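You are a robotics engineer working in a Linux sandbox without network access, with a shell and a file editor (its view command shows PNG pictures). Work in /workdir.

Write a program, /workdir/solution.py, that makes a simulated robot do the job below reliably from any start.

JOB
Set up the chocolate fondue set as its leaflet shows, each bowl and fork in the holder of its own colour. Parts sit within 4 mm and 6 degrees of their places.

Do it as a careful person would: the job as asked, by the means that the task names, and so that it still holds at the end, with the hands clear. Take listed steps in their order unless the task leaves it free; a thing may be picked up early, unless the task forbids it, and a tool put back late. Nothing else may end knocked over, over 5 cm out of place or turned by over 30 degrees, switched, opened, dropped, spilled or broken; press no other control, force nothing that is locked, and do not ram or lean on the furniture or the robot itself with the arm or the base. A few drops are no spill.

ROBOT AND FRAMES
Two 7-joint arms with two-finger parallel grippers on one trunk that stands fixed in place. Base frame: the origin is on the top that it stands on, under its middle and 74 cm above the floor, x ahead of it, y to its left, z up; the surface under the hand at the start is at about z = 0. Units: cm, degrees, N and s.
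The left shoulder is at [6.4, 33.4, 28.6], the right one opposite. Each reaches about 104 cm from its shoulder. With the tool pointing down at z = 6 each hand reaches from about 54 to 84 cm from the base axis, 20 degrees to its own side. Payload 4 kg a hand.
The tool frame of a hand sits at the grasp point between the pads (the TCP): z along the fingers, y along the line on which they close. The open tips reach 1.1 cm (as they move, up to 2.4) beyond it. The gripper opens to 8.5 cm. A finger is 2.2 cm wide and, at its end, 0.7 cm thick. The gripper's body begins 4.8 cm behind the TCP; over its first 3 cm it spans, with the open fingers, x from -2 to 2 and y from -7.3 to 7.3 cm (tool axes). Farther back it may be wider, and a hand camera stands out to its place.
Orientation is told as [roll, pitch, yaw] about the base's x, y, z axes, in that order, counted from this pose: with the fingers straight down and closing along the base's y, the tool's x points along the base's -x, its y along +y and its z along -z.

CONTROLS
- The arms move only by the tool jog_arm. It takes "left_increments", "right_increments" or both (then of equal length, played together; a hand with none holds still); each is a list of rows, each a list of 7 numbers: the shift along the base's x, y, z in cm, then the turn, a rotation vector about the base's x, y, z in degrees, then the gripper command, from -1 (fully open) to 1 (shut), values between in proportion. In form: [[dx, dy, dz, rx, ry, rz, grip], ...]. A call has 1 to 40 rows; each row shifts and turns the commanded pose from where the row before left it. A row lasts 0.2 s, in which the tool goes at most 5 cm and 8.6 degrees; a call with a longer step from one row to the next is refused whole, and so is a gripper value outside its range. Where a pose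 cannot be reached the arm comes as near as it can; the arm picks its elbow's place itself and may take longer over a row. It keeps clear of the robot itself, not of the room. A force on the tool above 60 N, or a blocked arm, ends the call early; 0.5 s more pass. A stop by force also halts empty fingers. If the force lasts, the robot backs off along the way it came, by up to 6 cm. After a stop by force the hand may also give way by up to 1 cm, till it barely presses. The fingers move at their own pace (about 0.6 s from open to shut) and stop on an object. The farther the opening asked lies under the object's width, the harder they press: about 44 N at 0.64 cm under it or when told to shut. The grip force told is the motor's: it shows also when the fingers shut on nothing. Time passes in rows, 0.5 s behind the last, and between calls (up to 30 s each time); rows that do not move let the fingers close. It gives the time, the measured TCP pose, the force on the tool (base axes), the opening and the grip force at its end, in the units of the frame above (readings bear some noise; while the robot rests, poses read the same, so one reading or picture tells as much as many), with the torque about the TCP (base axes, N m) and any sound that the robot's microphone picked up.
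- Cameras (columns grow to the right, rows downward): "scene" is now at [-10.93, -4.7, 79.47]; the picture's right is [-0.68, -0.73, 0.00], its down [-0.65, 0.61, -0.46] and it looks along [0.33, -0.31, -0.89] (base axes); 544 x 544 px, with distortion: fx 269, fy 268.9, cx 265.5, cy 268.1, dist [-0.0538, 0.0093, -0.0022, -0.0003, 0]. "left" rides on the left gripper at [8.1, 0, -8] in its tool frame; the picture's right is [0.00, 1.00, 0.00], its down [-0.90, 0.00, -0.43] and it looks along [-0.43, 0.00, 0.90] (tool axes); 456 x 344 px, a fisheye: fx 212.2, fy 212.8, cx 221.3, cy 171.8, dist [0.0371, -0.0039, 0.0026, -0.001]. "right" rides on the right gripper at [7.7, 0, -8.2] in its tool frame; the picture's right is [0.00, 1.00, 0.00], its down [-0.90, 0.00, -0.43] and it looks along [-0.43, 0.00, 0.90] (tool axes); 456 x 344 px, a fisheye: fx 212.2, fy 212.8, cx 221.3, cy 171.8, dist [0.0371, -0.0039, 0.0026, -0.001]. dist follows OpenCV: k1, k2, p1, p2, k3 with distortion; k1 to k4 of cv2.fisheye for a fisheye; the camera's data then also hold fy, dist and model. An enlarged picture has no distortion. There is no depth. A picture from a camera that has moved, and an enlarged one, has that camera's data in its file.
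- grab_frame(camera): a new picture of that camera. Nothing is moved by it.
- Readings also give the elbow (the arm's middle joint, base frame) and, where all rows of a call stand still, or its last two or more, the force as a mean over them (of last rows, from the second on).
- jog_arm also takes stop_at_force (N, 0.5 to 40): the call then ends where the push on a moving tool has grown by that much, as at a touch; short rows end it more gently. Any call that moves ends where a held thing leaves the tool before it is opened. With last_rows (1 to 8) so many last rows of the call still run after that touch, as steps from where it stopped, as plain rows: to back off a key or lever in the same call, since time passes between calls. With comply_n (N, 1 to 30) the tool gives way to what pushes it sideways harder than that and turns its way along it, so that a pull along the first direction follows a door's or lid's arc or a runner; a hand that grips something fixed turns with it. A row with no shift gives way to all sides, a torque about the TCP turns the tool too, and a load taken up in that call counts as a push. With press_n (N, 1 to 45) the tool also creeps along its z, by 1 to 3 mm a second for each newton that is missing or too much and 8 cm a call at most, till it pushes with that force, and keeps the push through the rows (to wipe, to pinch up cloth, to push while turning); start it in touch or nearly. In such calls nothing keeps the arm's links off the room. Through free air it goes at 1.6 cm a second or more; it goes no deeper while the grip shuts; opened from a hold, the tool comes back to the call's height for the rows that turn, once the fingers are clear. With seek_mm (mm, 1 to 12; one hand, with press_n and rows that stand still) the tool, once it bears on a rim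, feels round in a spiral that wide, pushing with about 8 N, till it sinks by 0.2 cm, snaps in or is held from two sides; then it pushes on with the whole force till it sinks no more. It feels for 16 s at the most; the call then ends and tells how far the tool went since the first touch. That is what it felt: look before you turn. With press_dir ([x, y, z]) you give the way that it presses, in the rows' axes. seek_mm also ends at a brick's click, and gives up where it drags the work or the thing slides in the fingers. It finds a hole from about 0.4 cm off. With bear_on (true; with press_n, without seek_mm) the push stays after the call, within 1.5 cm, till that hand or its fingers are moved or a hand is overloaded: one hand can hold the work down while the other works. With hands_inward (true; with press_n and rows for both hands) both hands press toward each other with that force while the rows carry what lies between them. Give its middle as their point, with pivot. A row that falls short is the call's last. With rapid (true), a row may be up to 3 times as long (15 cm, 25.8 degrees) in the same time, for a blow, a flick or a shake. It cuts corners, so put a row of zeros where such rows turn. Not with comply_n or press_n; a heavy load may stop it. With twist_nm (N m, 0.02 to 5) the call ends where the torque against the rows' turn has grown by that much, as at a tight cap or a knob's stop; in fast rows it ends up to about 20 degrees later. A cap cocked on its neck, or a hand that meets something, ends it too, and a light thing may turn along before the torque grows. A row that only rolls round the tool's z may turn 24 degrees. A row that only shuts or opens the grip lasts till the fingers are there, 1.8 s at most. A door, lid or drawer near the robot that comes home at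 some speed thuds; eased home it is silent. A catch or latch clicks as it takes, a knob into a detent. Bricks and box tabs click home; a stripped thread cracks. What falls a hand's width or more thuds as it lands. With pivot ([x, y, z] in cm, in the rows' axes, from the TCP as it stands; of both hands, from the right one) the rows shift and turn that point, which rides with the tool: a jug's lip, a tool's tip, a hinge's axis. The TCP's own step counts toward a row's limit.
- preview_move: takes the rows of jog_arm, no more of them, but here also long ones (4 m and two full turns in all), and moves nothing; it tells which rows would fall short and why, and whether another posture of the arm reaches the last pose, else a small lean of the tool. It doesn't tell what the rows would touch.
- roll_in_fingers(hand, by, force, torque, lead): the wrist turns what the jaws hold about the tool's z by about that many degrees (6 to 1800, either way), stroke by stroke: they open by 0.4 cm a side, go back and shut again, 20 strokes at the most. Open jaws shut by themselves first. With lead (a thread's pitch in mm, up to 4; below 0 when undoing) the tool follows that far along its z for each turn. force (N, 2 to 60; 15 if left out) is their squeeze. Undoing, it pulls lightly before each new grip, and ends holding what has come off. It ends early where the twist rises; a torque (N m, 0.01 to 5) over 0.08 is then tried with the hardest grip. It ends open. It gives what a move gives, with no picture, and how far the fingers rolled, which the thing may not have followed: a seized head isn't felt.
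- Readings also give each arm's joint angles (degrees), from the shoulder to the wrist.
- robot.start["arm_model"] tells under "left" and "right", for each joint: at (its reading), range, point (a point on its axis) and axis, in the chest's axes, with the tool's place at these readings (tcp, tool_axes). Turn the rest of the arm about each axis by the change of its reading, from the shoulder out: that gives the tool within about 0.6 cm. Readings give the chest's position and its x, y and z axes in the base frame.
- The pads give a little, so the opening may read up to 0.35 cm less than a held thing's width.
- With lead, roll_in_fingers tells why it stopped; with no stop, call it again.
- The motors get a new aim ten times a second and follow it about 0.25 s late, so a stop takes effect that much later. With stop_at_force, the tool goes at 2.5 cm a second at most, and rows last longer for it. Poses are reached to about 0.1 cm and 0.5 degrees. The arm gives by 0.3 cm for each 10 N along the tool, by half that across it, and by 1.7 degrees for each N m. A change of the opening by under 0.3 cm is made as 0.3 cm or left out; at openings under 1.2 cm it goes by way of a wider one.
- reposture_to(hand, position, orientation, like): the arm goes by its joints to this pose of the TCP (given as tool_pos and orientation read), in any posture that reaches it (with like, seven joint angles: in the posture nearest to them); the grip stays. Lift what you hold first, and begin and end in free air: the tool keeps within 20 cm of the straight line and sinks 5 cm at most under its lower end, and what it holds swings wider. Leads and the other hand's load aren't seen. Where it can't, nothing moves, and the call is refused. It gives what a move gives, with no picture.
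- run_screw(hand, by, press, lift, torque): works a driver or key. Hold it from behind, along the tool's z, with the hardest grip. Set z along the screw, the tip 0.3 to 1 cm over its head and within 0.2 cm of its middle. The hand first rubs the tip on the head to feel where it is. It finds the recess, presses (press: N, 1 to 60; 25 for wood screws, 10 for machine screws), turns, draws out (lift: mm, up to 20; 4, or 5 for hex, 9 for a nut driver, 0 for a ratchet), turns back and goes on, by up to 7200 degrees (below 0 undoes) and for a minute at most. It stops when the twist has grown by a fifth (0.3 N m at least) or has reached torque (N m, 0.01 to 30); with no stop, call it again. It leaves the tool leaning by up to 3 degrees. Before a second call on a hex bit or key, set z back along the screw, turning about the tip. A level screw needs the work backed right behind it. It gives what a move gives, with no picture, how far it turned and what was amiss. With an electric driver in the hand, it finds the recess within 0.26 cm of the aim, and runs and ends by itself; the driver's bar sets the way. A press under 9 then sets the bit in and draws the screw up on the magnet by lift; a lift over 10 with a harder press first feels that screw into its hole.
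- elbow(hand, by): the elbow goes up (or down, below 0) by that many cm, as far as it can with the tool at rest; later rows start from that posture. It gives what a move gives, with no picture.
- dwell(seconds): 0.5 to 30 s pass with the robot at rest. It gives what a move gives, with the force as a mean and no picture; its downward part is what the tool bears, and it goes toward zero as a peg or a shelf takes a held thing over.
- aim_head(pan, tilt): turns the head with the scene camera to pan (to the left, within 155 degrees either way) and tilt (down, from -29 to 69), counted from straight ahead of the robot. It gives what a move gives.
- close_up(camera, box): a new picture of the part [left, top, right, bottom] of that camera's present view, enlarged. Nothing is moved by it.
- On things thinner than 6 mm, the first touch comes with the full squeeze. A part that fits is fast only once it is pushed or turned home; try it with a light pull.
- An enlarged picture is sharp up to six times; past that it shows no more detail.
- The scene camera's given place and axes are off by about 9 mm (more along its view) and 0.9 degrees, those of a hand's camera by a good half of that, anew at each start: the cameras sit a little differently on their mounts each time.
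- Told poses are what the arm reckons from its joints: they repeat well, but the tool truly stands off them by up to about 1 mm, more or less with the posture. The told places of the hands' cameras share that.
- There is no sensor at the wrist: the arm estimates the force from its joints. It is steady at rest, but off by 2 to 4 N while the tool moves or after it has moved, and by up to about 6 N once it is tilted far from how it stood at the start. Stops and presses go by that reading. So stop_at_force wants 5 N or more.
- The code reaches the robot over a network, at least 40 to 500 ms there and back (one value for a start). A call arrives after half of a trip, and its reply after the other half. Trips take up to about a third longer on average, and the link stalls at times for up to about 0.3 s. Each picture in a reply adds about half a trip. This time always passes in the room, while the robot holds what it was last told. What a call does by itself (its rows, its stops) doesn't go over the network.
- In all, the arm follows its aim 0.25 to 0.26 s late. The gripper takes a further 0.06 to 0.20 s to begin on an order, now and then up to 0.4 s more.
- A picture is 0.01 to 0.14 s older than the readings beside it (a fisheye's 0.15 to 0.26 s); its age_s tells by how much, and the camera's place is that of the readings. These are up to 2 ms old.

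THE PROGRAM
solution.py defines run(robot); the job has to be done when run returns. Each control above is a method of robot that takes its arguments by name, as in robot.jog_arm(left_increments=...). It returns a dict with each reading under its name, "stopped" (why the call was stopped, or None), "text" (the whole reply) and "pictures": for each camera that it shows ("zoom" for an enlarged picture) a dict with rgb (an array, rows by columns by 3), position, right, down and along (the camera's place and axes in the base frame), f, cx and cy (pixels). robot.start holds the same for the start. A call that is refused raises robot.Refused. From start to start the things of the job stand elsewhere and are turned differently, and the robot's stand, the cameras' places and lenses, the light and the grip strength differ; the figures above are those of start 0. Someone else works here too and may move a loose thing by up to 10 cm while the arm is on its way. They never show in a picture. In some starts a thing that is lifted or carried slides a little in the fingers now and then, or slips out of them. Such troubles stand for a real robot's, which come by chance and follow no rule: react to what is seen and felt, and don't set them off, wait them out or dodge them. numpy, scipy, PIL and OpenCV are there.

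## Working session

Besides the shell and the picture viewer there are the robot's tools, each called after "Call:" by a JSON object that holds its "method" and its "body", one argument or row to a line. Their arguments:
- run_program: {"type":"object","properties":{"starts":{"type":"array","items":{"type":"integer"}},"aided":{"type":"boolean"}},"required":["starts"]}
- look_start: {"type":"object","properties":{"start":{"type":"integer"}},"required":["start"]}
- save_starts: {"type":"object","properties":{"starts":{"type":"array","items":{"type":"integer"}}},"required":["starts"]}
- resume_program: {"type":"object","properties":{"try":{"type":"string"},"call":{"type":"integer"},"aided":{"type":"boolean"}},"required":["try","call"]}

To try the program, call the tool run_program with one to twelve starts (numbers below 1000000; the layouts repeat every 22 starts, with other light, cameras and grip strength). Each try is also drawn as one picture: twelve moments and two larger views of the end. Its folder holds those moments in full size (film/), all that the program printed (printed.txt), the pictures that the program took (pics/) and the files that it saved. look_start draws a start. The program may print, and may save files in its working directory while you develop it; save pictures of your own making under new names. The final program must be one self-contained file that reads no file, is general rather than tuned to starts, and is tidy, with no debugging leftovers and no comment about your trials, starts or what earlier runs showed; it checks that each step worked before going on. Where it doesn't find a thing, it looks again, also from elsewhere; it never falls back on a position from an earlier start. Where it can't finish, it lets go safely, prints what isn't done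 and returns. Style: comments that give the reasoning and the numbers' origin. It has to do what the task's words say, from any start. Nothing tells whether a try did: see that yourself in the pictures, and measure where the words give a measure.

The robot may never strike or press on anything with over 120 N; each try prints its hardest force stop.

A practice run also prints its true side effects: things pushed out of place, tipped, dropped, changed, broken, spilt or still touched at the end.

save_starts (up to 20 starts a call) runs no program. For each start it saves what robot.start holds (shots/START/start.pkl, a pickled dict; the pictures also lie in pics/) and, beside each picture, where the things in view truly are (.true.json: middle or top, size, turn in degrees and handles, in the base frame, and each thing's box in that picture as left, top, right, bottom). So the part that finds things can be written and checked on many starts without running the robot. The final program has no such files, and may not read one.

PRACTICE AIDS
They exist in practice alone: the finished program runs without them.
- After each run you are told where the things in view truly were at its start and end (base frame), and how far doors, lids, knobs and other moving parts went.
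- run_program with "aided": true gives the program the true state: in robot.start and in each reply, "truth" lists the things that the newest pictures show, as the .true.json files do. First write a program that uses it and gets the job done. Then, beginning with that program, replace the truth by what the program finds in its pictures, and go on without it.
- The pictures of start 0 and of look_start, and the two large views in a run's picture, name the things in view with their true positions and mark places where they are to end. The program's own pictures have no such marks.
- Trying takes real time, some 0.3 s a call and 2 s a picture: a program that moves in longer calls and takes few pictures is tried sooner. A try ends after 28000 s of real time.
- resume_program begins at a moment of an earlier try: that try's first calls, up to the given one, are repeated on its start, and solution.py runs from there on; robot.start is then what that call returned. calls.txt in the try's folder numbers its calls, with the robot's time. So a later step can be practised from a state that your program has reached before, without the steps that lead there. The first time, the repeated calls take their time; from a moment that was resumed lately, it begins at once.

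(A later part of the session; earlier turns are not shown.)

```bash
cd /workdir; ls; wc -l src/*.py; cat mk.sh; ls runs | tail -30
```

```text
__pycache__
dev
mk.sh
pics
runs
shots
solution.py
src
start0
  177 src/a_geometry.py
  147 src/b_set.py
  278 src/c_vision.py
   68 src/d_hand.py
  216 src/e_arm.py
  109 src/f_parts.py
  197 src/g_scene.py
  268 src/h_job.py
 1460 total
#!/bin/sh
cd /workdir; cat src/[a-z]_*.py > solution.py
[ "$1" = final ] || { echo "_FORCE = '$1'"; cat dev/hook.py; } >> solution.py
python3 -m py_compile solution.py && wc -l solution.py
007_start1
008_start1
009_start0
009_start11
009_start14
009_start15
009_start16
009_start17
009_start2
009_start4
009_start5
009_start7
010_start1
011_start1
012_start1
013_start0
013_start2
013_start3
013_start4
013_start5
013_start6
014_start0
014_start2
014_start3
014_start4
014_start5
014_start6
015_start2
015_start7
016_start2
```

```bash
cd /workdir; cat src/a_geometry.py src/b_set.py
```

```text
"""Set up the chocolate fondue set in the order of its leaflet, with the right arm and its camera.

Every thing of the set is described by its circles and rods. That one description serves to find
the thing in pictures, to measure it on the table and in the hand, and to keep the hand clear of it.
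Units are cm, degrees and N; sizes were measured on the set itself.
"""
from collections import namedtuple
from functools import lru_cache
from itertools import compress, product

import cv2
import numpy as np
from scipy.spatial.transform import Rotation

# ---------------------------------------------------------------------------------------- geometry

UP = np.array([0.0, 0.0, 1.0])


def turn(x=0.0, y=0.0, z=0.0):
    """The matrix of a rotation vector in degrees."""
    return cv2.Rodrigues(np.radians([x, y, z]))[0]


def turn_vector(R):
    return Rotation.from_matrix(R).as_rotvec(degrees=True)


def ramp(value, low, high):
    return np.clip((value - low) / (high - low), 0, 1)


def span(half, step):
    return np.arange(-round(half / step), round(half / step) + 1) * step


def grid(*axes):
    """All combinations of the axes' values, the smallest first."""
    steps = np.stack(np.meshgrid(*axes, indexing='ij'), -1).reshape(-1, len(axes))
    return steps[np.argsort(np.abs(steps).sum(1), kind='stable')]


def cheapest(*options):
    """Of tuples that begin with a cost, the first with the least."""
    return min(options, key=lambda option: option[0])


def unit(v):
    return v / (np.linalg.norm(v, axis=-1, keepdims=True) + 1e-12)


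def heading(v):
    return np.degrees(np.arctan2(v[1], v[0]))


def angle_between(a, b):
    return np.degrees(np.arccos(np.clip(unit(a) @ unit(b), -1, 1)))


def wrap(degrees):
    return (degrees + 180) % 360 - 180


def swing(a, b):
    """The shortest turn that takes the direction a to b."""
    axis = np.cross(a, b)
    return turn(*unit(axis if axis.any() else np.roll(a, 1)) * angle_between(a, b))


def around(radius, z, count, x=0.0, y=0.0, first=0.0):
    t = np.radians(first + np.arange(count) * 360 / count)
    return np.c_[x + radius * np.cos(t), y + radius * np.sin(t), np.full(count, float(z))]


class Pose:
    """A place and a turn. pose @ x carries points, a solid or a pose into the outer frame."""

    def __init__(self, p=(0, 0, 0), R=np.eye(3)):
        self.p, self.R = np.array(p, float), R

    def __matmul__(self, other):
        if isinstance(other, Pose):
            return Pose(self @ other.p, self.R @ other.R)
        if isinstance(other, Solid):
            return other._replace(pose=self @ other.pose)
        return np.asarray(other, float) @ self.R.T + self.p

    def inverse(self):
        return Pose(-self.p @ self.R, self.R.T)

    def shifted(self, by):
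        return Pose(self.p + by, self.R)

    def nudged(self, step, frame):
        """Shifted by step[:3] and turned by step[3:], along and about the axes of a frame."""
        return frame @ Pose(step[:3], turn(*step[3:6])) @ frame.inverse() @ self

    @property
    def axis(self):
        return self.R[:, 2]


def between(a, b, share):
    """The pose at that share of the straight way from a to b."""
    return Pose(a.p + share * (b.p - a.p), turn(*share * turn_vector(b.R @ a.R.T)) @ a.R)


def spun(degrees):
    return Pose(R=turn(z=degrees))


class Solid(namedtuple('Solid', 'pose half is_round')):
    """A box, or a cylinder along its z, by its half sizes."""

    def distance(self, points):
        q = np.abs((points - self.pose.p) @ self.pose.R)
        if self.is_round:
            q[..., 0], q[..., 1] = np.hypot(q[..., 0], q[..., 1]), 0
        q -= self.half
        return np.linalg.norm(np.maximum(q, 0), axis=-1) + np.minimum(q.max(-1), 0)

    def entry(self, eye, points):
        """At what share of the way to each point the line of sight enters the solid; inf if never."""
        start, ray = (eye - self.pose.p) @ self.pose.R, (points - eye) @ self.pose.R + 1e-9
        near, far = (-self.half - start) / ray, (self.half - start) / ray
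        enter, leave = np.minimum(near, far).max(-1), np.maximum(near, far).min(-1)
        if self.is_round:
            a, b = (ray[..., :2] ** 2).sum(-1), ray[..., :2] @ start[:2]
            root = np.sqrt(np.maximum(b * b - a * (start[:2] @ start[:2] - self.half[0] ** 2), 0))
            enter, leave = np.maximum(enter, (-b - root) / a), np.minimum(leave, (root - b) / a)
        return np.where((enter < leave) & (leave > 0), enter, np.inf)

    def grown(self, by):
        return self._replace(half=self.half + by)

    def skin(self, spacing):
        """Points on the surface, about that far apart."""
        x, y, z = (np.linspace(-h, h, int(np.ceil(2 * h / spacing)) + 1) for h in self.half)
        if self.is_round:
            count = max(6, int(2 * np.pi * self.half[0] / spacing))
            rings = [around(self.half[0], height, count) for height in z]
            caps = [around(self.half[0] / 2, height, count // 2) for height in z[[0, -1]]]
            return self.pose @ np.vstack(rings + caps)
        points = grid(x, y, z)
        return self.pose @ points[(np.abs(points) > self.half - 1e-6).any(1)]


def drum(radius, low, high, x=0.0, y=0.0):
    return Solid(Pose((x, y, (low + high) / 2)), np.array([radius, radius, (high - low) / 2]), True)


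def block(xs, ys, zs):
    ends = np.array([xs, ys, zs], float)
    return Solid(Pose(ends.mean(1)), np.abs(ends[:, 1] - ends[:, 0]) / 2, False)


def bar(a, b, half_x, half_y=None):
    """A rod from a to b; with two half sizes it is a flat link."""
    a, b = np.array(a, float), np.array(b, float)
    half = np.array([half_x, half_y or half_x, np.linalg.norm(b - a) / 2])
    return Solid(Pose((a + b) / 2, swing(UP, b - a)), half, half_y is None)


def gaps(points, solids, enough):
    """The least distance from the points to each solid, as far as it is under enough."""
    result = np.full(len(solids), float(enough))
    points = points[np.argsort(points[:, 2])]
    x, y, z = np.ascontiguousarray(points.T)
    for i, solid in enumerate(solids):
        middle, extent = solid.pose.p, np.abs(solid.pose.R) @ solid.half + enough
        low = slice(np.searchsorted(z, middle[2] + extent[2]))
        near = (np.abs(x[low] - middle[0]) < extent[0]) & (np.abs(y[low] - middle[1]) < extent[1])
        if near.any():
            result[i] = min(enough, solid.distance(points[low][near]).min())
    return result


# ------------------------------------------------------------------------------------ the fondue set

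ALL, NEAR, FAR = 0, 1, -1    # the half of a circle that shows as an edge, seen from the camera
Circle = namedtuple('Circle', 'radius z side x y', defaults=(ALL, 0.0, 0.0))


class Shape:
    """A thing in its own frame: the origin is under its middle, z is up.

    solids: what it fills; circles and rods: what shows as edges; spots: (colour, points) pairs;
    landmarks: (x, y, shape) of round features to search for; symmetry: the least turn that
    leaves it the same, 0 if it is round.
    """

    def __init__(self, solids=(), circles=(), rods=(), spots=(), landmarks=None, symmetry=0):
        self.solids, self.circles, self.rods, self.spots = solids, circles, rods, spots
        self.landmarks, self.symmetry = landmarks or [(0, 0, self)], symmetry

    def outline(self, eye=None):
        """Edge points and their directions as seen from an eye; without one, the upper rims only."""
        edges = [(np.zeros((0, 3)), np.zeros((0, 3)), np.zeros(0, bool))]
        for c in self.circles:
            out = around(1, 0, 16 if eye is None else int(20 + 14 * c.radius))
            ring = out * c.radius + (c.x, c.y, c.z)
            if eye is None:
                shown = np.full(len(out), c.side == ALL and c.z > 0.5)
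            else:
                shown = (c.side == ALL) | (c.side * (unit(eye - ring) * out).sum(1) > 0.1)
            edges.append((ring[shown], np.cross(UP, out[shown]), np.full(shown.sum(), c.side != ALL)))
        for rod in self.rods if eye is not None else ():
            x, y, _ = rod.pose.inverse() @ eye
            radius, length = rod.half[0], rod.half[2]
            if np.hypot(x, y) > 1.5 * radius:
                heights = np.linspace(-length, length, int(5 + 3 * length))
                for side in np.array([1, -1]) * np.arccos(radius / np.hypot(x, y)):
                    t = np.arctan2(y, x) + side
                    line = radius * np.array([np.cos(t), np.sin(t), 0]) + np.outer(heights, UP)
                    edges.append((rod.pose @ line, np.tile(rod.pose.axis, (len(line), 1)), np.zeros(len(line), bool)))
        points, along, halved = map(np.concatenate, zip(*edges))
        shown = np.ones(len(points), bool)
        for solid in self.solids if eye is not None else ():
            # Half circles may lie in a hollow, which the solid round them does not model.
            shown &= (solid.grown(-0.03).entry(eye, points) > 1) | halved & (solid.distance(points) < 0.1)
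        return points[shown], along[shown]


def column(low, high, x=0.0, y=0.0):
    return np.c_[np.full(5, x), np.full(5, y), np.linspace(low, high, 5)]


# The board's x points to its front edge, the one between the red and the green holder.
BOARD_TOP = 1.6
BOWL_HOLDERS = {'blue': (-7.5, -9.5), 'red': (7.5, -9.5), 'yellow': (-7.5, 9.5), 'green': (7.5, 9.5)}
FORK_TUBES = {'blue': (-1.9, -11.2), 'red': (1.9, -11.2), 'yellow': (-1.9, 11.2), 'green': (1.9, 11.2)}
LEG_SOCKETS = around(5.2, 0, 3, first=60)[:, :2]

# The rack's x points from the row of forks to the row of legs.
RACK_TOP = 0.8
RACK_LEGS = [Pose((0, y, RACK_TOP)) for y in (-5, 0, 5)]
RACK_FORKS = {colour: Pose((-4.3, y, RACK_TOP))
              for colour, y in (('blue', -6.9), ('green', -2.3), ('yellow', 2.3), ('red', 6.9))}


def board_shape():
    solids = [block((-11, 11), (-13, 13), (0, BOARD_TOP - 0.05)), drum(2.85, BOARD_TOP, 2.1)]
    circles = [Circle(2.85, 2.1, FAR), Circle(2.85, BOARD_TOP, NEAR), Circle(2.45, BOARD_TOP, FAR),
               Circle(2.45, 1.95, NEAR)]
    rods, spots, landmarks = [], [], []
    for colour, (x, y) in BOWL_HOLDERS.items():
        solids.append(drum(3.15, BOARD_TOP, 2.2, x, y))
        circles += [Circle(3.15, 2.2, ALL, x, y), Circle(3.15, BOARD_TOP, NEAR, x, y),
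                    Circle(2.75, BOARD_TOP, FAR, x, y)]
        spots.append((colour, around(2.95, 2.0, 12, x, y)))
        if colour != 'yellow':    # too like the wood to be searched for
            rim = Shape(circles=[Circle(2.95, 2.0)], spots=[(colour, around(2.95, 2.0, 12))])
            landmarks.append((x, y, rim))
    for colour, (x, y) in FORK_TUBES.items():
        solids.append(drum(0.785, BOARD_TOP, 7.6, x, y))
        circles.append(Circle(0.785, 7.6, ALL, x, y))
        rods.append(drum(0.785, 2.0, 7.3, x, y))
        spots.append((colour, column(2.5, 7.0, x, y)))
    for x, y in LEG_SOCKETS:
        solids.append(drum(1.0, BOARD_TOP, 3.4, x, y))
        circles += [Circle(1.0, 3.4, FAR, x, y), Circle(1.0, BOARD_TOP, NEAR, x, y)]
        rods.append(drum(1.0, 1.9, 3.1, x, y))
    return Shape(solids, circles, rods, spots, landmarks, symmetry=360)


def bowl_shape(colour):
    return Shape([drum(2.7, 0, 3.2)], [Circle(2.7, 3.2), Circle(2.4, 3.2), Circle(2.7, 0.1)],
                 [drum(2.7, 0.4, 2.9)], [(colour, around(2.5, 3.15, 12))])


def fork_shape(colour):
    """The handle has 2 mm chamfers. The prongs mirror their surroundings and give no sure edges."""
    return Shape([drum(0.6, 9.4, 15.3), drum(0.4, 9.2, 15.5), drum(0.2, 0, 9.2)],
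                 [Circle(0.4, 15.5), Circle(0.6, 15.3), Circle(0.6, 9.4), Circle(0.4, 9.2)],
                 [drum(0.6, 9.7, 15.0), drum(0.2, 2.8, 8.7)], [(colour, column(10.0, 15.0))])


LEG = Shape([drum(0.6, 0, 7.5)], [Circle(0.6, 7.35, FAR), Circle(0.6, 0.15, NEAR)],
            [drum(0.6, 0.4, 7.1)], [('black', column(2.2, 7.0))])
CUP = Shape([drum(2.4, 0, 2.1)],
            [Circle(2.4, 2.1), Circle(2.1, 2.1, NEAR), Circle(1.95, 1.95, FAR), Circle(2.4, 0.05)],
            [drum(2.4, 0.4, 1.8)], [('plain', around(1.5, 2.0, 8))])
TEA_LIGHT = Shape([drum(1.9, 0, 1.55)], [Circle(1.9, 1.55), Circle(1.9, 0.05)],
                  [drum(1.9, 0.3, 1.3)], [('cream', around(1.2, 1.5, 8))])
# The ring's sockets lie under its white dots.
RING = Shape([drum(6.4, 1.2, 1.8)] + [drum(1.1, 0, 1.2, x, y) for x, y in LEG_SOCKETS],
             [Circle(6.4, 1.8, FAR), Circle(6.4, 1.2, NEAR), Circle(3.5, 1.6, NEAR), Circle(3.5, 1.2, FAR)]
             + [Circle(0.5, 1.8, ALL, x, y) for x, y in LEG_SOCKETS],
             spots=[('black', around(4.2, 1.8, 6)), ('pale', around(5.2, 1.8, 3, first=60))],
             landmarks=[(0, 0, Shape(circles=[Circle(6.4, 1.5), Circle(3.5, 1.5)],
                                     spots=[('black', around(4.2, 1.8, 8))]))], symmetry=120)
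# The pot's handle points along its x.
POT = Shape([drum(5.2, 2.0, 6.6), drum(4.2, 0, 2.0), bar((5.2, 0, 4.7), (9.9, 0, 4.7), 0.85)],
            [Circle(5.2, 6.6), Circle(4.8, 6.6)],
            [bar((5.8, 0, 4.7), (7.5, 0, 4.7), 0.85), bar((7.7, 0, 4.7), (9.5, 0, 4.7), 0.85)],
            [('orange', around(5.0, 6.6, 12)), ('orange', np.linspace((6.5, 0, 4.7), (9.4, 0, 4.7), 6))],
            landmarks=[(0, 0, Shape(circles=[Circle(5.2, 6.6), Circle(4.8, 6.6)],
                                    spots=[('orange', around(5.0, 6.6, 12))]))], symmetry=360)
LID = Shape([drum(5.3, 0, 0.83), drum(3.0, 0.83, 1.5), drum(1.1, 1.5, 3.6)],
            [Circle(5.3, 0.83), Circle(1.1, 3.5, FAR)], [drum(1.1, 2.7, 3.3)],
            [('orange', np.vstack([around(4.3, 1.0, 8), around(2.5, 1.4, 4)]))])
# The leaflet is 42 cm wide and leans back by 26 degrees from its lower edge.
SHEET = Pose(R=turn(y=-26))
LEAFLET = Shape([SHEET @ block((-3, 0), (-21, 21), (0, 36))],
                rods=[SHEET @ bar(a, b, 0.01) for a, b in (((0, -21, 0.2), (0, 21, 0.2)),
                      ((0, -21, 0), (0, -21, 28)), ((0, 21, 0), (0, 21, 28)))])
BOARD = board_shape()
BOWLS = {colour: bowl_shape(colour) for colour in BOWL_HOLDERS}
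FORKS = {colour: fork_shape(colour) for colour in FORK_TUBES}


def rack_shape(items=()):
    """The rack. Counting the (slot, shape) items that stand in it as part of it makes it easy to find."""
    tubes = [drum(0.8, RACK_TOP, 6.8, *slot.p[:2]) for slot in RACK_FORKS.values()]
    sockets = [drum(1.0, RACK_TOP, 2.0, *slot.p[:2]) for slot in RACK_LEGS]
    solids = [block((-6.8, 2.5), (-9.5, 9.5), (0, RACK_TOP - 0.05)), *tubes, *sockets]
    return Shape(solids + [slot @ solid for slot, shape in items for solid in shape.solids],
                 [Circle(s.half[0], s.pose.p[2] + s.half[2], ALL, *s.pose.p[:2]) for s in tubes + sockets],
                 tubes + [slot @ LEG.rods[0] for slot, shape in items if shape is LEG],
                 [(colour, slot @ points) for slot, shape in items for colour, points in shape.spots],
                 [(*slot.p[:2], Shape(spots=[(shape.spots[0][0], column(11, 16))]))
                  for slot, shape in items if shape is not LEG], symmetry=360)
```

```bash
cd /workdir; cat src/c_vision.py
```

```text
# ------------------------------------------------------------------------------------------ seeing

# Hue, half width of the hue and least saturation, measured with the grey table top taken as white.
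HUES = {'red': (4, 14, 0.4), 'orange': (23, 12, 0.35), 'yellow': (41, 14, 0.5),
        'green': (112, 55, 0.25), 'blue': (230, 35, 0.3)}
# Least brightness of things without a colour, the table top being 1.
GREYS = {'plain': 0.2, 'pale': 0.7, 'cream': 1.05}


class View:
    """One undistorted picture, with the poses of camera and tool, and the solids that block it."""

    def __init__(self, picture, camera, tool, screens, white):
        self.camera, self.tool, self.white, self.maps = camera, tool, white, {}
        self.f, self.centre = picture['f'], np.array([picture['cx'], picture['cy']])
        self.rgb = np.asarray(picture['rgb'], np.float32) / 255
        self.size = np.array(self.rgb.shape[1::-1])
        # The root lifts edges between dark things to the level of those between bright ones.
        self.smooth = cv2.GaussianBlur(np.sqrt(self.rgb), (0, 0), 0.7)
        pixels = np.dstack(np.meshgrid(*(np.arange(1, n, 3) for n in self.size)))
        ends = camera @ np.dstack([(pixels - self.centre) / self.f, np.ones(pixels.shape[:2])])
        depth = np.min([solid.entry(camera.p, ends) for solid in screens], 0)
        self.free_depth = cv2.resize(depth, tuple(self.size), interpolation=cv2.INTER_NEAREST)

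    def project(self, points, camera=None):
        camera = camera or self.camera
        local = (points - camera.p) @ camera.R
        return local[..., :2] / np.maximum(local[..., 2:], 1e-3) * self.f + self.centre

    def normals(self, points, along):
        x, y = np.moveaxis(unit(self.project(points + 0.01 * along) - self.project(points)), -1, 0)
        return np.stack([-y, x], -1)

    def sample(self, image, pixels):
        x, y = np.moveaxis(np.clip(np.rint(pixels), 0, self.size - 1).astype(int), -1, 0)
        return image[y, x]

    def scale(self, points):
        """Pixels to a cm at the points."""
        return self.f / np.linalg.norm(points.reshape(-1, 3).mean(0) - self.camera.p)

    def shows(self, points, solids=()):
        pixels = self.project(points)
        shown = ((pixels > 4) & (pixels < self.size - 5)).all(-1)
        shown &= (points - self.camera.p) @ self.camera.axis < self.sample(self.free_depth, pixels)
        for solid in solids:
            shown[shown] = solid.entry(self.camera.p, points[shown]) > 1
        return shown

    def outline(self, shape, pose, others):
        """The edge points of a shape that this picture should show, in the shape's frame."""
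        points, along = shape.outline(pose.inverse() @ self.camera.p)
        shown = self.shows(pose @ points, others)
        return points[shown], along[shown]

    def edge_field(self, pixels, normals, blur):
        """How strongly edges there have the given normal (1 at best, -1 across it), and any normal."""
        if blur not in self.maps:
            dx, dy = (cv2.Sobel(self.smooth, cv2.CV_32F, i, 1 - i, scale=1 / 8) for i in (1, 0))
            # With the angle doubled, light-to-dark and dark-to-light add up while grain cancels.
            doubled = np.dstack([(dx * dx - dy * dy).sum(2), (2 * dx * dy).sum(2)])
            power = (dx * dx + dy * dy).sum(2, keepdims=True)
            self.maps[blur] = cv2.GaussianBlur(doubled / (power + 0.03 ** 2), (0, 0), blur)
        x, y = np.moveaxis(normals, -1, 0)
        a, b = np.moveaxis(self.sample(self.maps[blur], pixels), -1, 0)
        return a * (x * x - y * y) + b * 2 * x * y, np.hypot(a, b)

    def colour(self, name, pixels):
        """From 0 to 1, how well each pixel has the colour."""
        if name not in self.maps:
            hue, saturation, value = cv2.split(cv2.cvtColor(self.rgb / self.white, cv2.COLOR_RGB2HSV))
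            if name in HUES:
                middle, width, least = HUES[name]
                match = ramp(np.abs(wrap(hue - middle)), width, width / 2)
                match *= ramp(saturation, least - 0.15, least + 0.1)
            elif name in GREYS:
                match = ramp(value, GREYS[name], GREYS[name] + 0.2) * ramp(saturation, 0.35, 0.25)
            else:
                match = ramp(value, 0.6, 0.45) * ramp(value * saturation, 0.2, 0.1)
            self.maps[name] = match
        return self.sample(self.maps[name], pixels)

    def nearest_edges(self, points, along, reach):
        """For each point the clearest edge of its direction within reach pixels, and if there is one."""
        pixels, normals = self.project(points), self.normals(points, along)
        steps = np.arange(-reach - 1, reach + 1.01, 0.5)
        profile = 0
        for side in (-1, 0, 1):
            line = (pixels + side * normals[:, ::-1] * (1, -1))[:, None] + normals[:, None] * steps[:, None]
            profile += cv2.remap(self.smooth, line.astype(np.float32), None, cv2.INTER_CUBIC,
                                 borderMode=cv2.BORDER_REPLICATE) / 3
        slope = np.linalg.norm(profile[:, 2:] - profile[:, :-2], axis=2)
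        before, here, after = slope[:, :-2], slope[:, 1:-1], slope[:, 2:]
        steps = steps[2:-2]
        aligned, strength = self.edge_field(line[:, 2:-2], normals[:, None], 1.0)
        peak = (here >= after) & (here > before) & (here > 0.02) & (aligned > 0.7 * strength)
        merit = np.where(peak, np.sqrt(here) * np.exp(-0.5 * (steps / (0.6 * reach)) ** 2), 0)
        best = np.arange(len(points)), merit.argmax(1)
        offset = steps[best[1]] + 0.25 * (before - after)[best] / ((before - 2 * here + after)[best] - 1e-9)
        return pixels + normals * offset[:, None], normals, merit[best] > 0


def fit(shape, pose, views, others, spread, frame=None, reaches=(4, 2.5, 2), start=0, seat_spread=()):
    """Move a shape till its outline lies on the pictures' edges.

    spread: how far it may be off, as three shifts and three turns in the frame's axes; start: a
    first guess at these. With seat_spread the camera's seat on the hand is fitted too, and the
    views are set right.
    Returns the pose and the share of the outline that lies on an edge.
    """
    frame = frame or Pose(pose.p)
    spread = np.r_[spread, seat_spread]
    cameras = [view.camera for view in views]

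    def placed(x):
        seat = Pose(x[6:9], turn(*x[9:])) if seat_spread else Pose()
        return pose.nudged(x, frame), [camera @ seat for camera in cameras]

    def misses(x):
        now, eyes = placed(x)
        return np.concatenate([[]] + [
            ((views[i].project(now @ points, eyes[i]) - found) * normals).sum(1) / grain
            for i, points, found, normals, grain in matches])

    x = np.zeros(len(spread)) + start
    for reach in reaches:
        now, matches, count = placed(x)[0], [], 0
        for i, view in enumerate(views):
            points, along = view.outline(shape, now, others)
            if len(points):
                # The shapes are true to about 0.4 mm; in near views that is more than a pixel.
                grain = max(1, 0.04 * view.scale(now @ points))
                found, normals, good = view.nearest_edges(now @ points, along @ now.R.T, reach * grain)
                matches.append((i, points[good], found[good], normals[good], grain))
                count += len(points)
        for _ in range(4):
            miss = misses(x)
            slopes = np.stack([(misses(x + 1e-3 * e) - miss) / 1e-3 for e in np.eye(len(x))], 1)
            # Cauchy weights shut out foreign edges.
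            weighted = slopes.T / (1 + (miss / max(0.5, reach / 5)) ** 2)
            x = x - np.linalg.solve(weighted @ slopes + np.diag(spread ** -2.0), weighted @ miss + x / spread ** 2)
        for view, camera in zip(views, placed(x)[1]):
            view.camera = camera
    return placed(x)[0], (np.abs(misses(x)) < 1).sum() / max(count, 30)


def colour_match(shape, poses, views, others):
    """For each pose, from 0 to 1, how well the shape's spots have their colours."""
    shares = []
    for colour, spots in shape.spots:
        points = np.array([pose @ spots for pose in poses])
        shown = np.array([view.shows(points, others) for view in views])
        totals = (np.array([view.colour(colour, view.project(points)) for view in views]) * shown).sum(2)
        # Glare bleaches a thing in some views, so the best view counts as much as all together.
        best = (totals / np.maximum(shown.sum(2), 0.6 * len(spots))).max(0)
        shares.append((best + totals.sum(0) / np.maximum(shown.sum((0, 2)), 2)) / 2)
    return np.mean(shares, 0)


def edge_matches(shape, pose, steps, frame, views, others, tolerance, count=1):
    """(score, step) for the few steps from a pose that lay its outline along most edges, within tolerance cm."""
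    moves = frame.R @ Rotation.from_rotvec(steps[:, 3:], degrees=True).as_matrix() @ frame.R.T
    turns = (moves @ pose.R).transpose(0, 2, 1).astype(np.float32)
    places = (frame @ steps[:, :3] + moves @ (pose.p - frame.p))[:, None].astype(np.float32)
    total, weight = np.zeros(len(steps)), 20    # a few points alone prove little
    for view in views:
        points, along = shape.outline(pose.inverse() @ view.camera.p)
        free = np.ones(len(points), bool)
        for solid in others:
            free &= solid.entry(view.camera.p, pose @ points) > 1
        keep = np.flatnonzero(free)[::1 + free.sum() // 120]
        if len(keep):
            points, along = points[keep] @ turns + places, along[keep] @ turns
            blur = np.ceil(0.5 * tolerance * view.scale(points[0]))
            aligned, _ = view.edge_field(view.project(points), view.normals(points, along), blur)
            # A hidden point counts as a middling one, so that no pose wins by showing more of itself.
            shown = view.shows(points)
            total += np.where(shown, aligned, aligned[shown].mean() if shown.any() else 0).sum(1)
            weight += len(keep) * shown.any()
    corners, best = shape.solids[0].skin(50) @ turns + places, []
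    while len(best) < count and total.max() > -np.inf:
        best.append((total.max() / weight, steps[total.argmax()]))
        total[np.linalg.norm(corners - corners[total.argmax()], axis=2).max(1) < 2.5 * tolerance] = -np.inf
    return best


# How a thing may differ from its expected pose, in three shifts and three turns: how far it is
# searched for, and how far a fit may move it from there.
Play = namedtuple('Play', 'search spread')
ON_TABLE = Play((0.9, 0.9, 0, 0, 0, 6), (1, 1, 0.1, 0.1, 0.1, 5))
IN_RACK = Play((1.2, 1.2, 0, 4, 4, 0), (1, 1, 0.05, 2, 2, 1))
IN_FINGERS = Play((0.6, 0, 1.2, 0, 10, 0), (0.07, 0.05, 0.07, 0.7, 2, 1))
IN_SEAT = Play((0.75, 0.75, 0, 4, 4, 0), (0.3, 0.3, 0.1, 2, 2, 3))
ROUGHLY_KNOWN = Play((0.6, 0.6, 0.6, 0, 0, 0), (1, 1, 1, 10, 10, 10))
FALLEN = Play((0.6, 0.6, 0, 0, 0, 0), (0.5, 0.5, 0.1, 1, 1, 2))
# A thing that is there shows 0.65 of its outline or more, and 0.55 when the hand hides much of it.
SEEN, WELL_SEEN = 0.4, 0.55


def locate(shape, pose, views, others, play, frame):
    """Fit from the expected pose and from the likeliest others; the expected one wins a close call."""
    steps = grid(*(span(half, step) for half, step in zip(play.search, (0.15,) * 3 + (2.0,) * 3)))
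    fits = [fit(shape, pose, views, others, play.spread, frame)]
    for _, step in edge_matches(shape, pose, steps, frame, views, others, 0.12, 4):
        fits.append(fit(shape, pose, views, others, np.hypot(play.spread, np.divide(play.search, 3)), frame, start=step))
    return max(fits, key=lambda result: result[1] + 0.05 * (result is fits[0]))


def landmark_places(mark, places, views, others, count):
    """The few best of many places for a round feature that stands upright."""
    rim, along = mark.outline()
    colour, spots = mark.spots[0]
    score, seen = np.zeros(len(places)), np.zeros(len(places))
    for view in views:
        shown = np.flatnonzero(view.shows(places + spots.mean(0), others))
        seen[shown] += 1
        match = view.colour(colour, view.project(places[shown, None] + spots)).mean(1)
        shown, match = shown[match > 0.15], match[match > 0.15]
        if len(rim):
            points = places[shown, None] + rim
            match *= view.edge_field(view.project(points), view.normals(points, along), 1.5)[0].mean(1)
        score[shown] += match
    score /= seen + 1    # one picture alone proves little
    best = []
    while len(best) < count and score.max(initial=0) > 0:
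        best.append(places[score.argmax()])
        score[np.linalg.norm(places - best[-1], axis=1) < 1.5] = 0
    return best


UPRIGHT = (1, 1, 0.002, 0.002, 0.002, 5)    # the spread of a fit that keeps a thing flat on the table


def search(shape, places, views, others):
    """Candidates (merit, pose) for an upright thing, the best first."""
    found = []
    for x, y, mark in shape.landmarks:
        for place in landmark_places(mark, places, views, others, 2 if len(shape.landmarks) > 1 else 5):
            yaws = np.arange(0, shape.symmetry or 1, 2.0)
            poses = [Pose(place) @ spun(yaw) @ Pose((-x, -y, 0)) for yaw in yaws]
            matches = colour_match(shape, poses, views, others)
            if matches.max() > 0.2:
                turns = wrap(yaws[matches > 0.75 * matches.max()] - yaws[matches.argmax()])
                steps = grid(span(0.6, 0.2), span(0.6, 0.2), [0], [0], [0], turns)
                pose = poses[matches.argmax()]
                (_, step), = edge_matches(shape, pose, steps, Pose(place), views, others, 0.2)
                pose, edges = fit(shape, pose.nudged(step, Pose(place)), views, others, UPRIGHT)
                found.append((edges * colour_match(shape, [pose], views, others)[0], pose))
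    return sorted(found, key=lambda candidate: -candidate[0])



ATTITUDES = [turn(z=azimuth) @ turn(y=tilt) for tilt in range(0, 181, 18)
             for azimuth in np.linspace(0, 360, max(1, round(20 * np.sin(np.radians(tilt)))), endpoint=False)]


def search_fallen(shape, middles, views, others):
    """Candidates (merit, pose) for a thing that may lie any way round, the best first."""
    body, found = shape.solids[0], []
    radius, _, length = body.half
    mark = shape.landmarks[0][2]
    if length > radius:    # a rod is sought as a patch of its colour, anywhere along it
        mark = Shape(spots=[(shape.spots[0][0], around(0.3, body.pose.p[2], 4))])
    steps = grid(span(0.9, 0.3), span(0.9, 0.3), span(length, 0.3), [0], [0], [0])
    for place in landmark_places(mark, middles - body.pose.p, views, others, 6):
        poses = [Pose(place + body.pose.p, R) @ body.pose.inverse() for R in ATTITUDES]
        colours, rough = colour_match(shape, poses, views, others), []
        for pose in compress(poses, colours > 0.6 * colours.max()):
            (score, step), = edge_matches(shape, pose, steps, pose, views, others, 0.3)
            pose = pose.nudged(step, pose)
            rough.append((score * colour_match(shape, [pose], views, others)[0], pose))
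        for _, pose in sorted(rough, key=lambda candidate: -candidate[0])[:4]:
            poses = [pose @ spun(yaw) for yaw in range(0, shape.symmetry or 1, 3)]
            pose = poses[colour_match(shape, poses, views, others).argmax()]
            pose, edges = fit(shape, pose, views, others, ROUGHLY_KNOWN.spread, Pose((pose @ body).pose.p), (7, 5, 3, 2))
            found.append((edges * colour_match(shape, [pose], views, others)[0], pose))
    return sorted(found, key=lambda candidate: -candidate[0])
```

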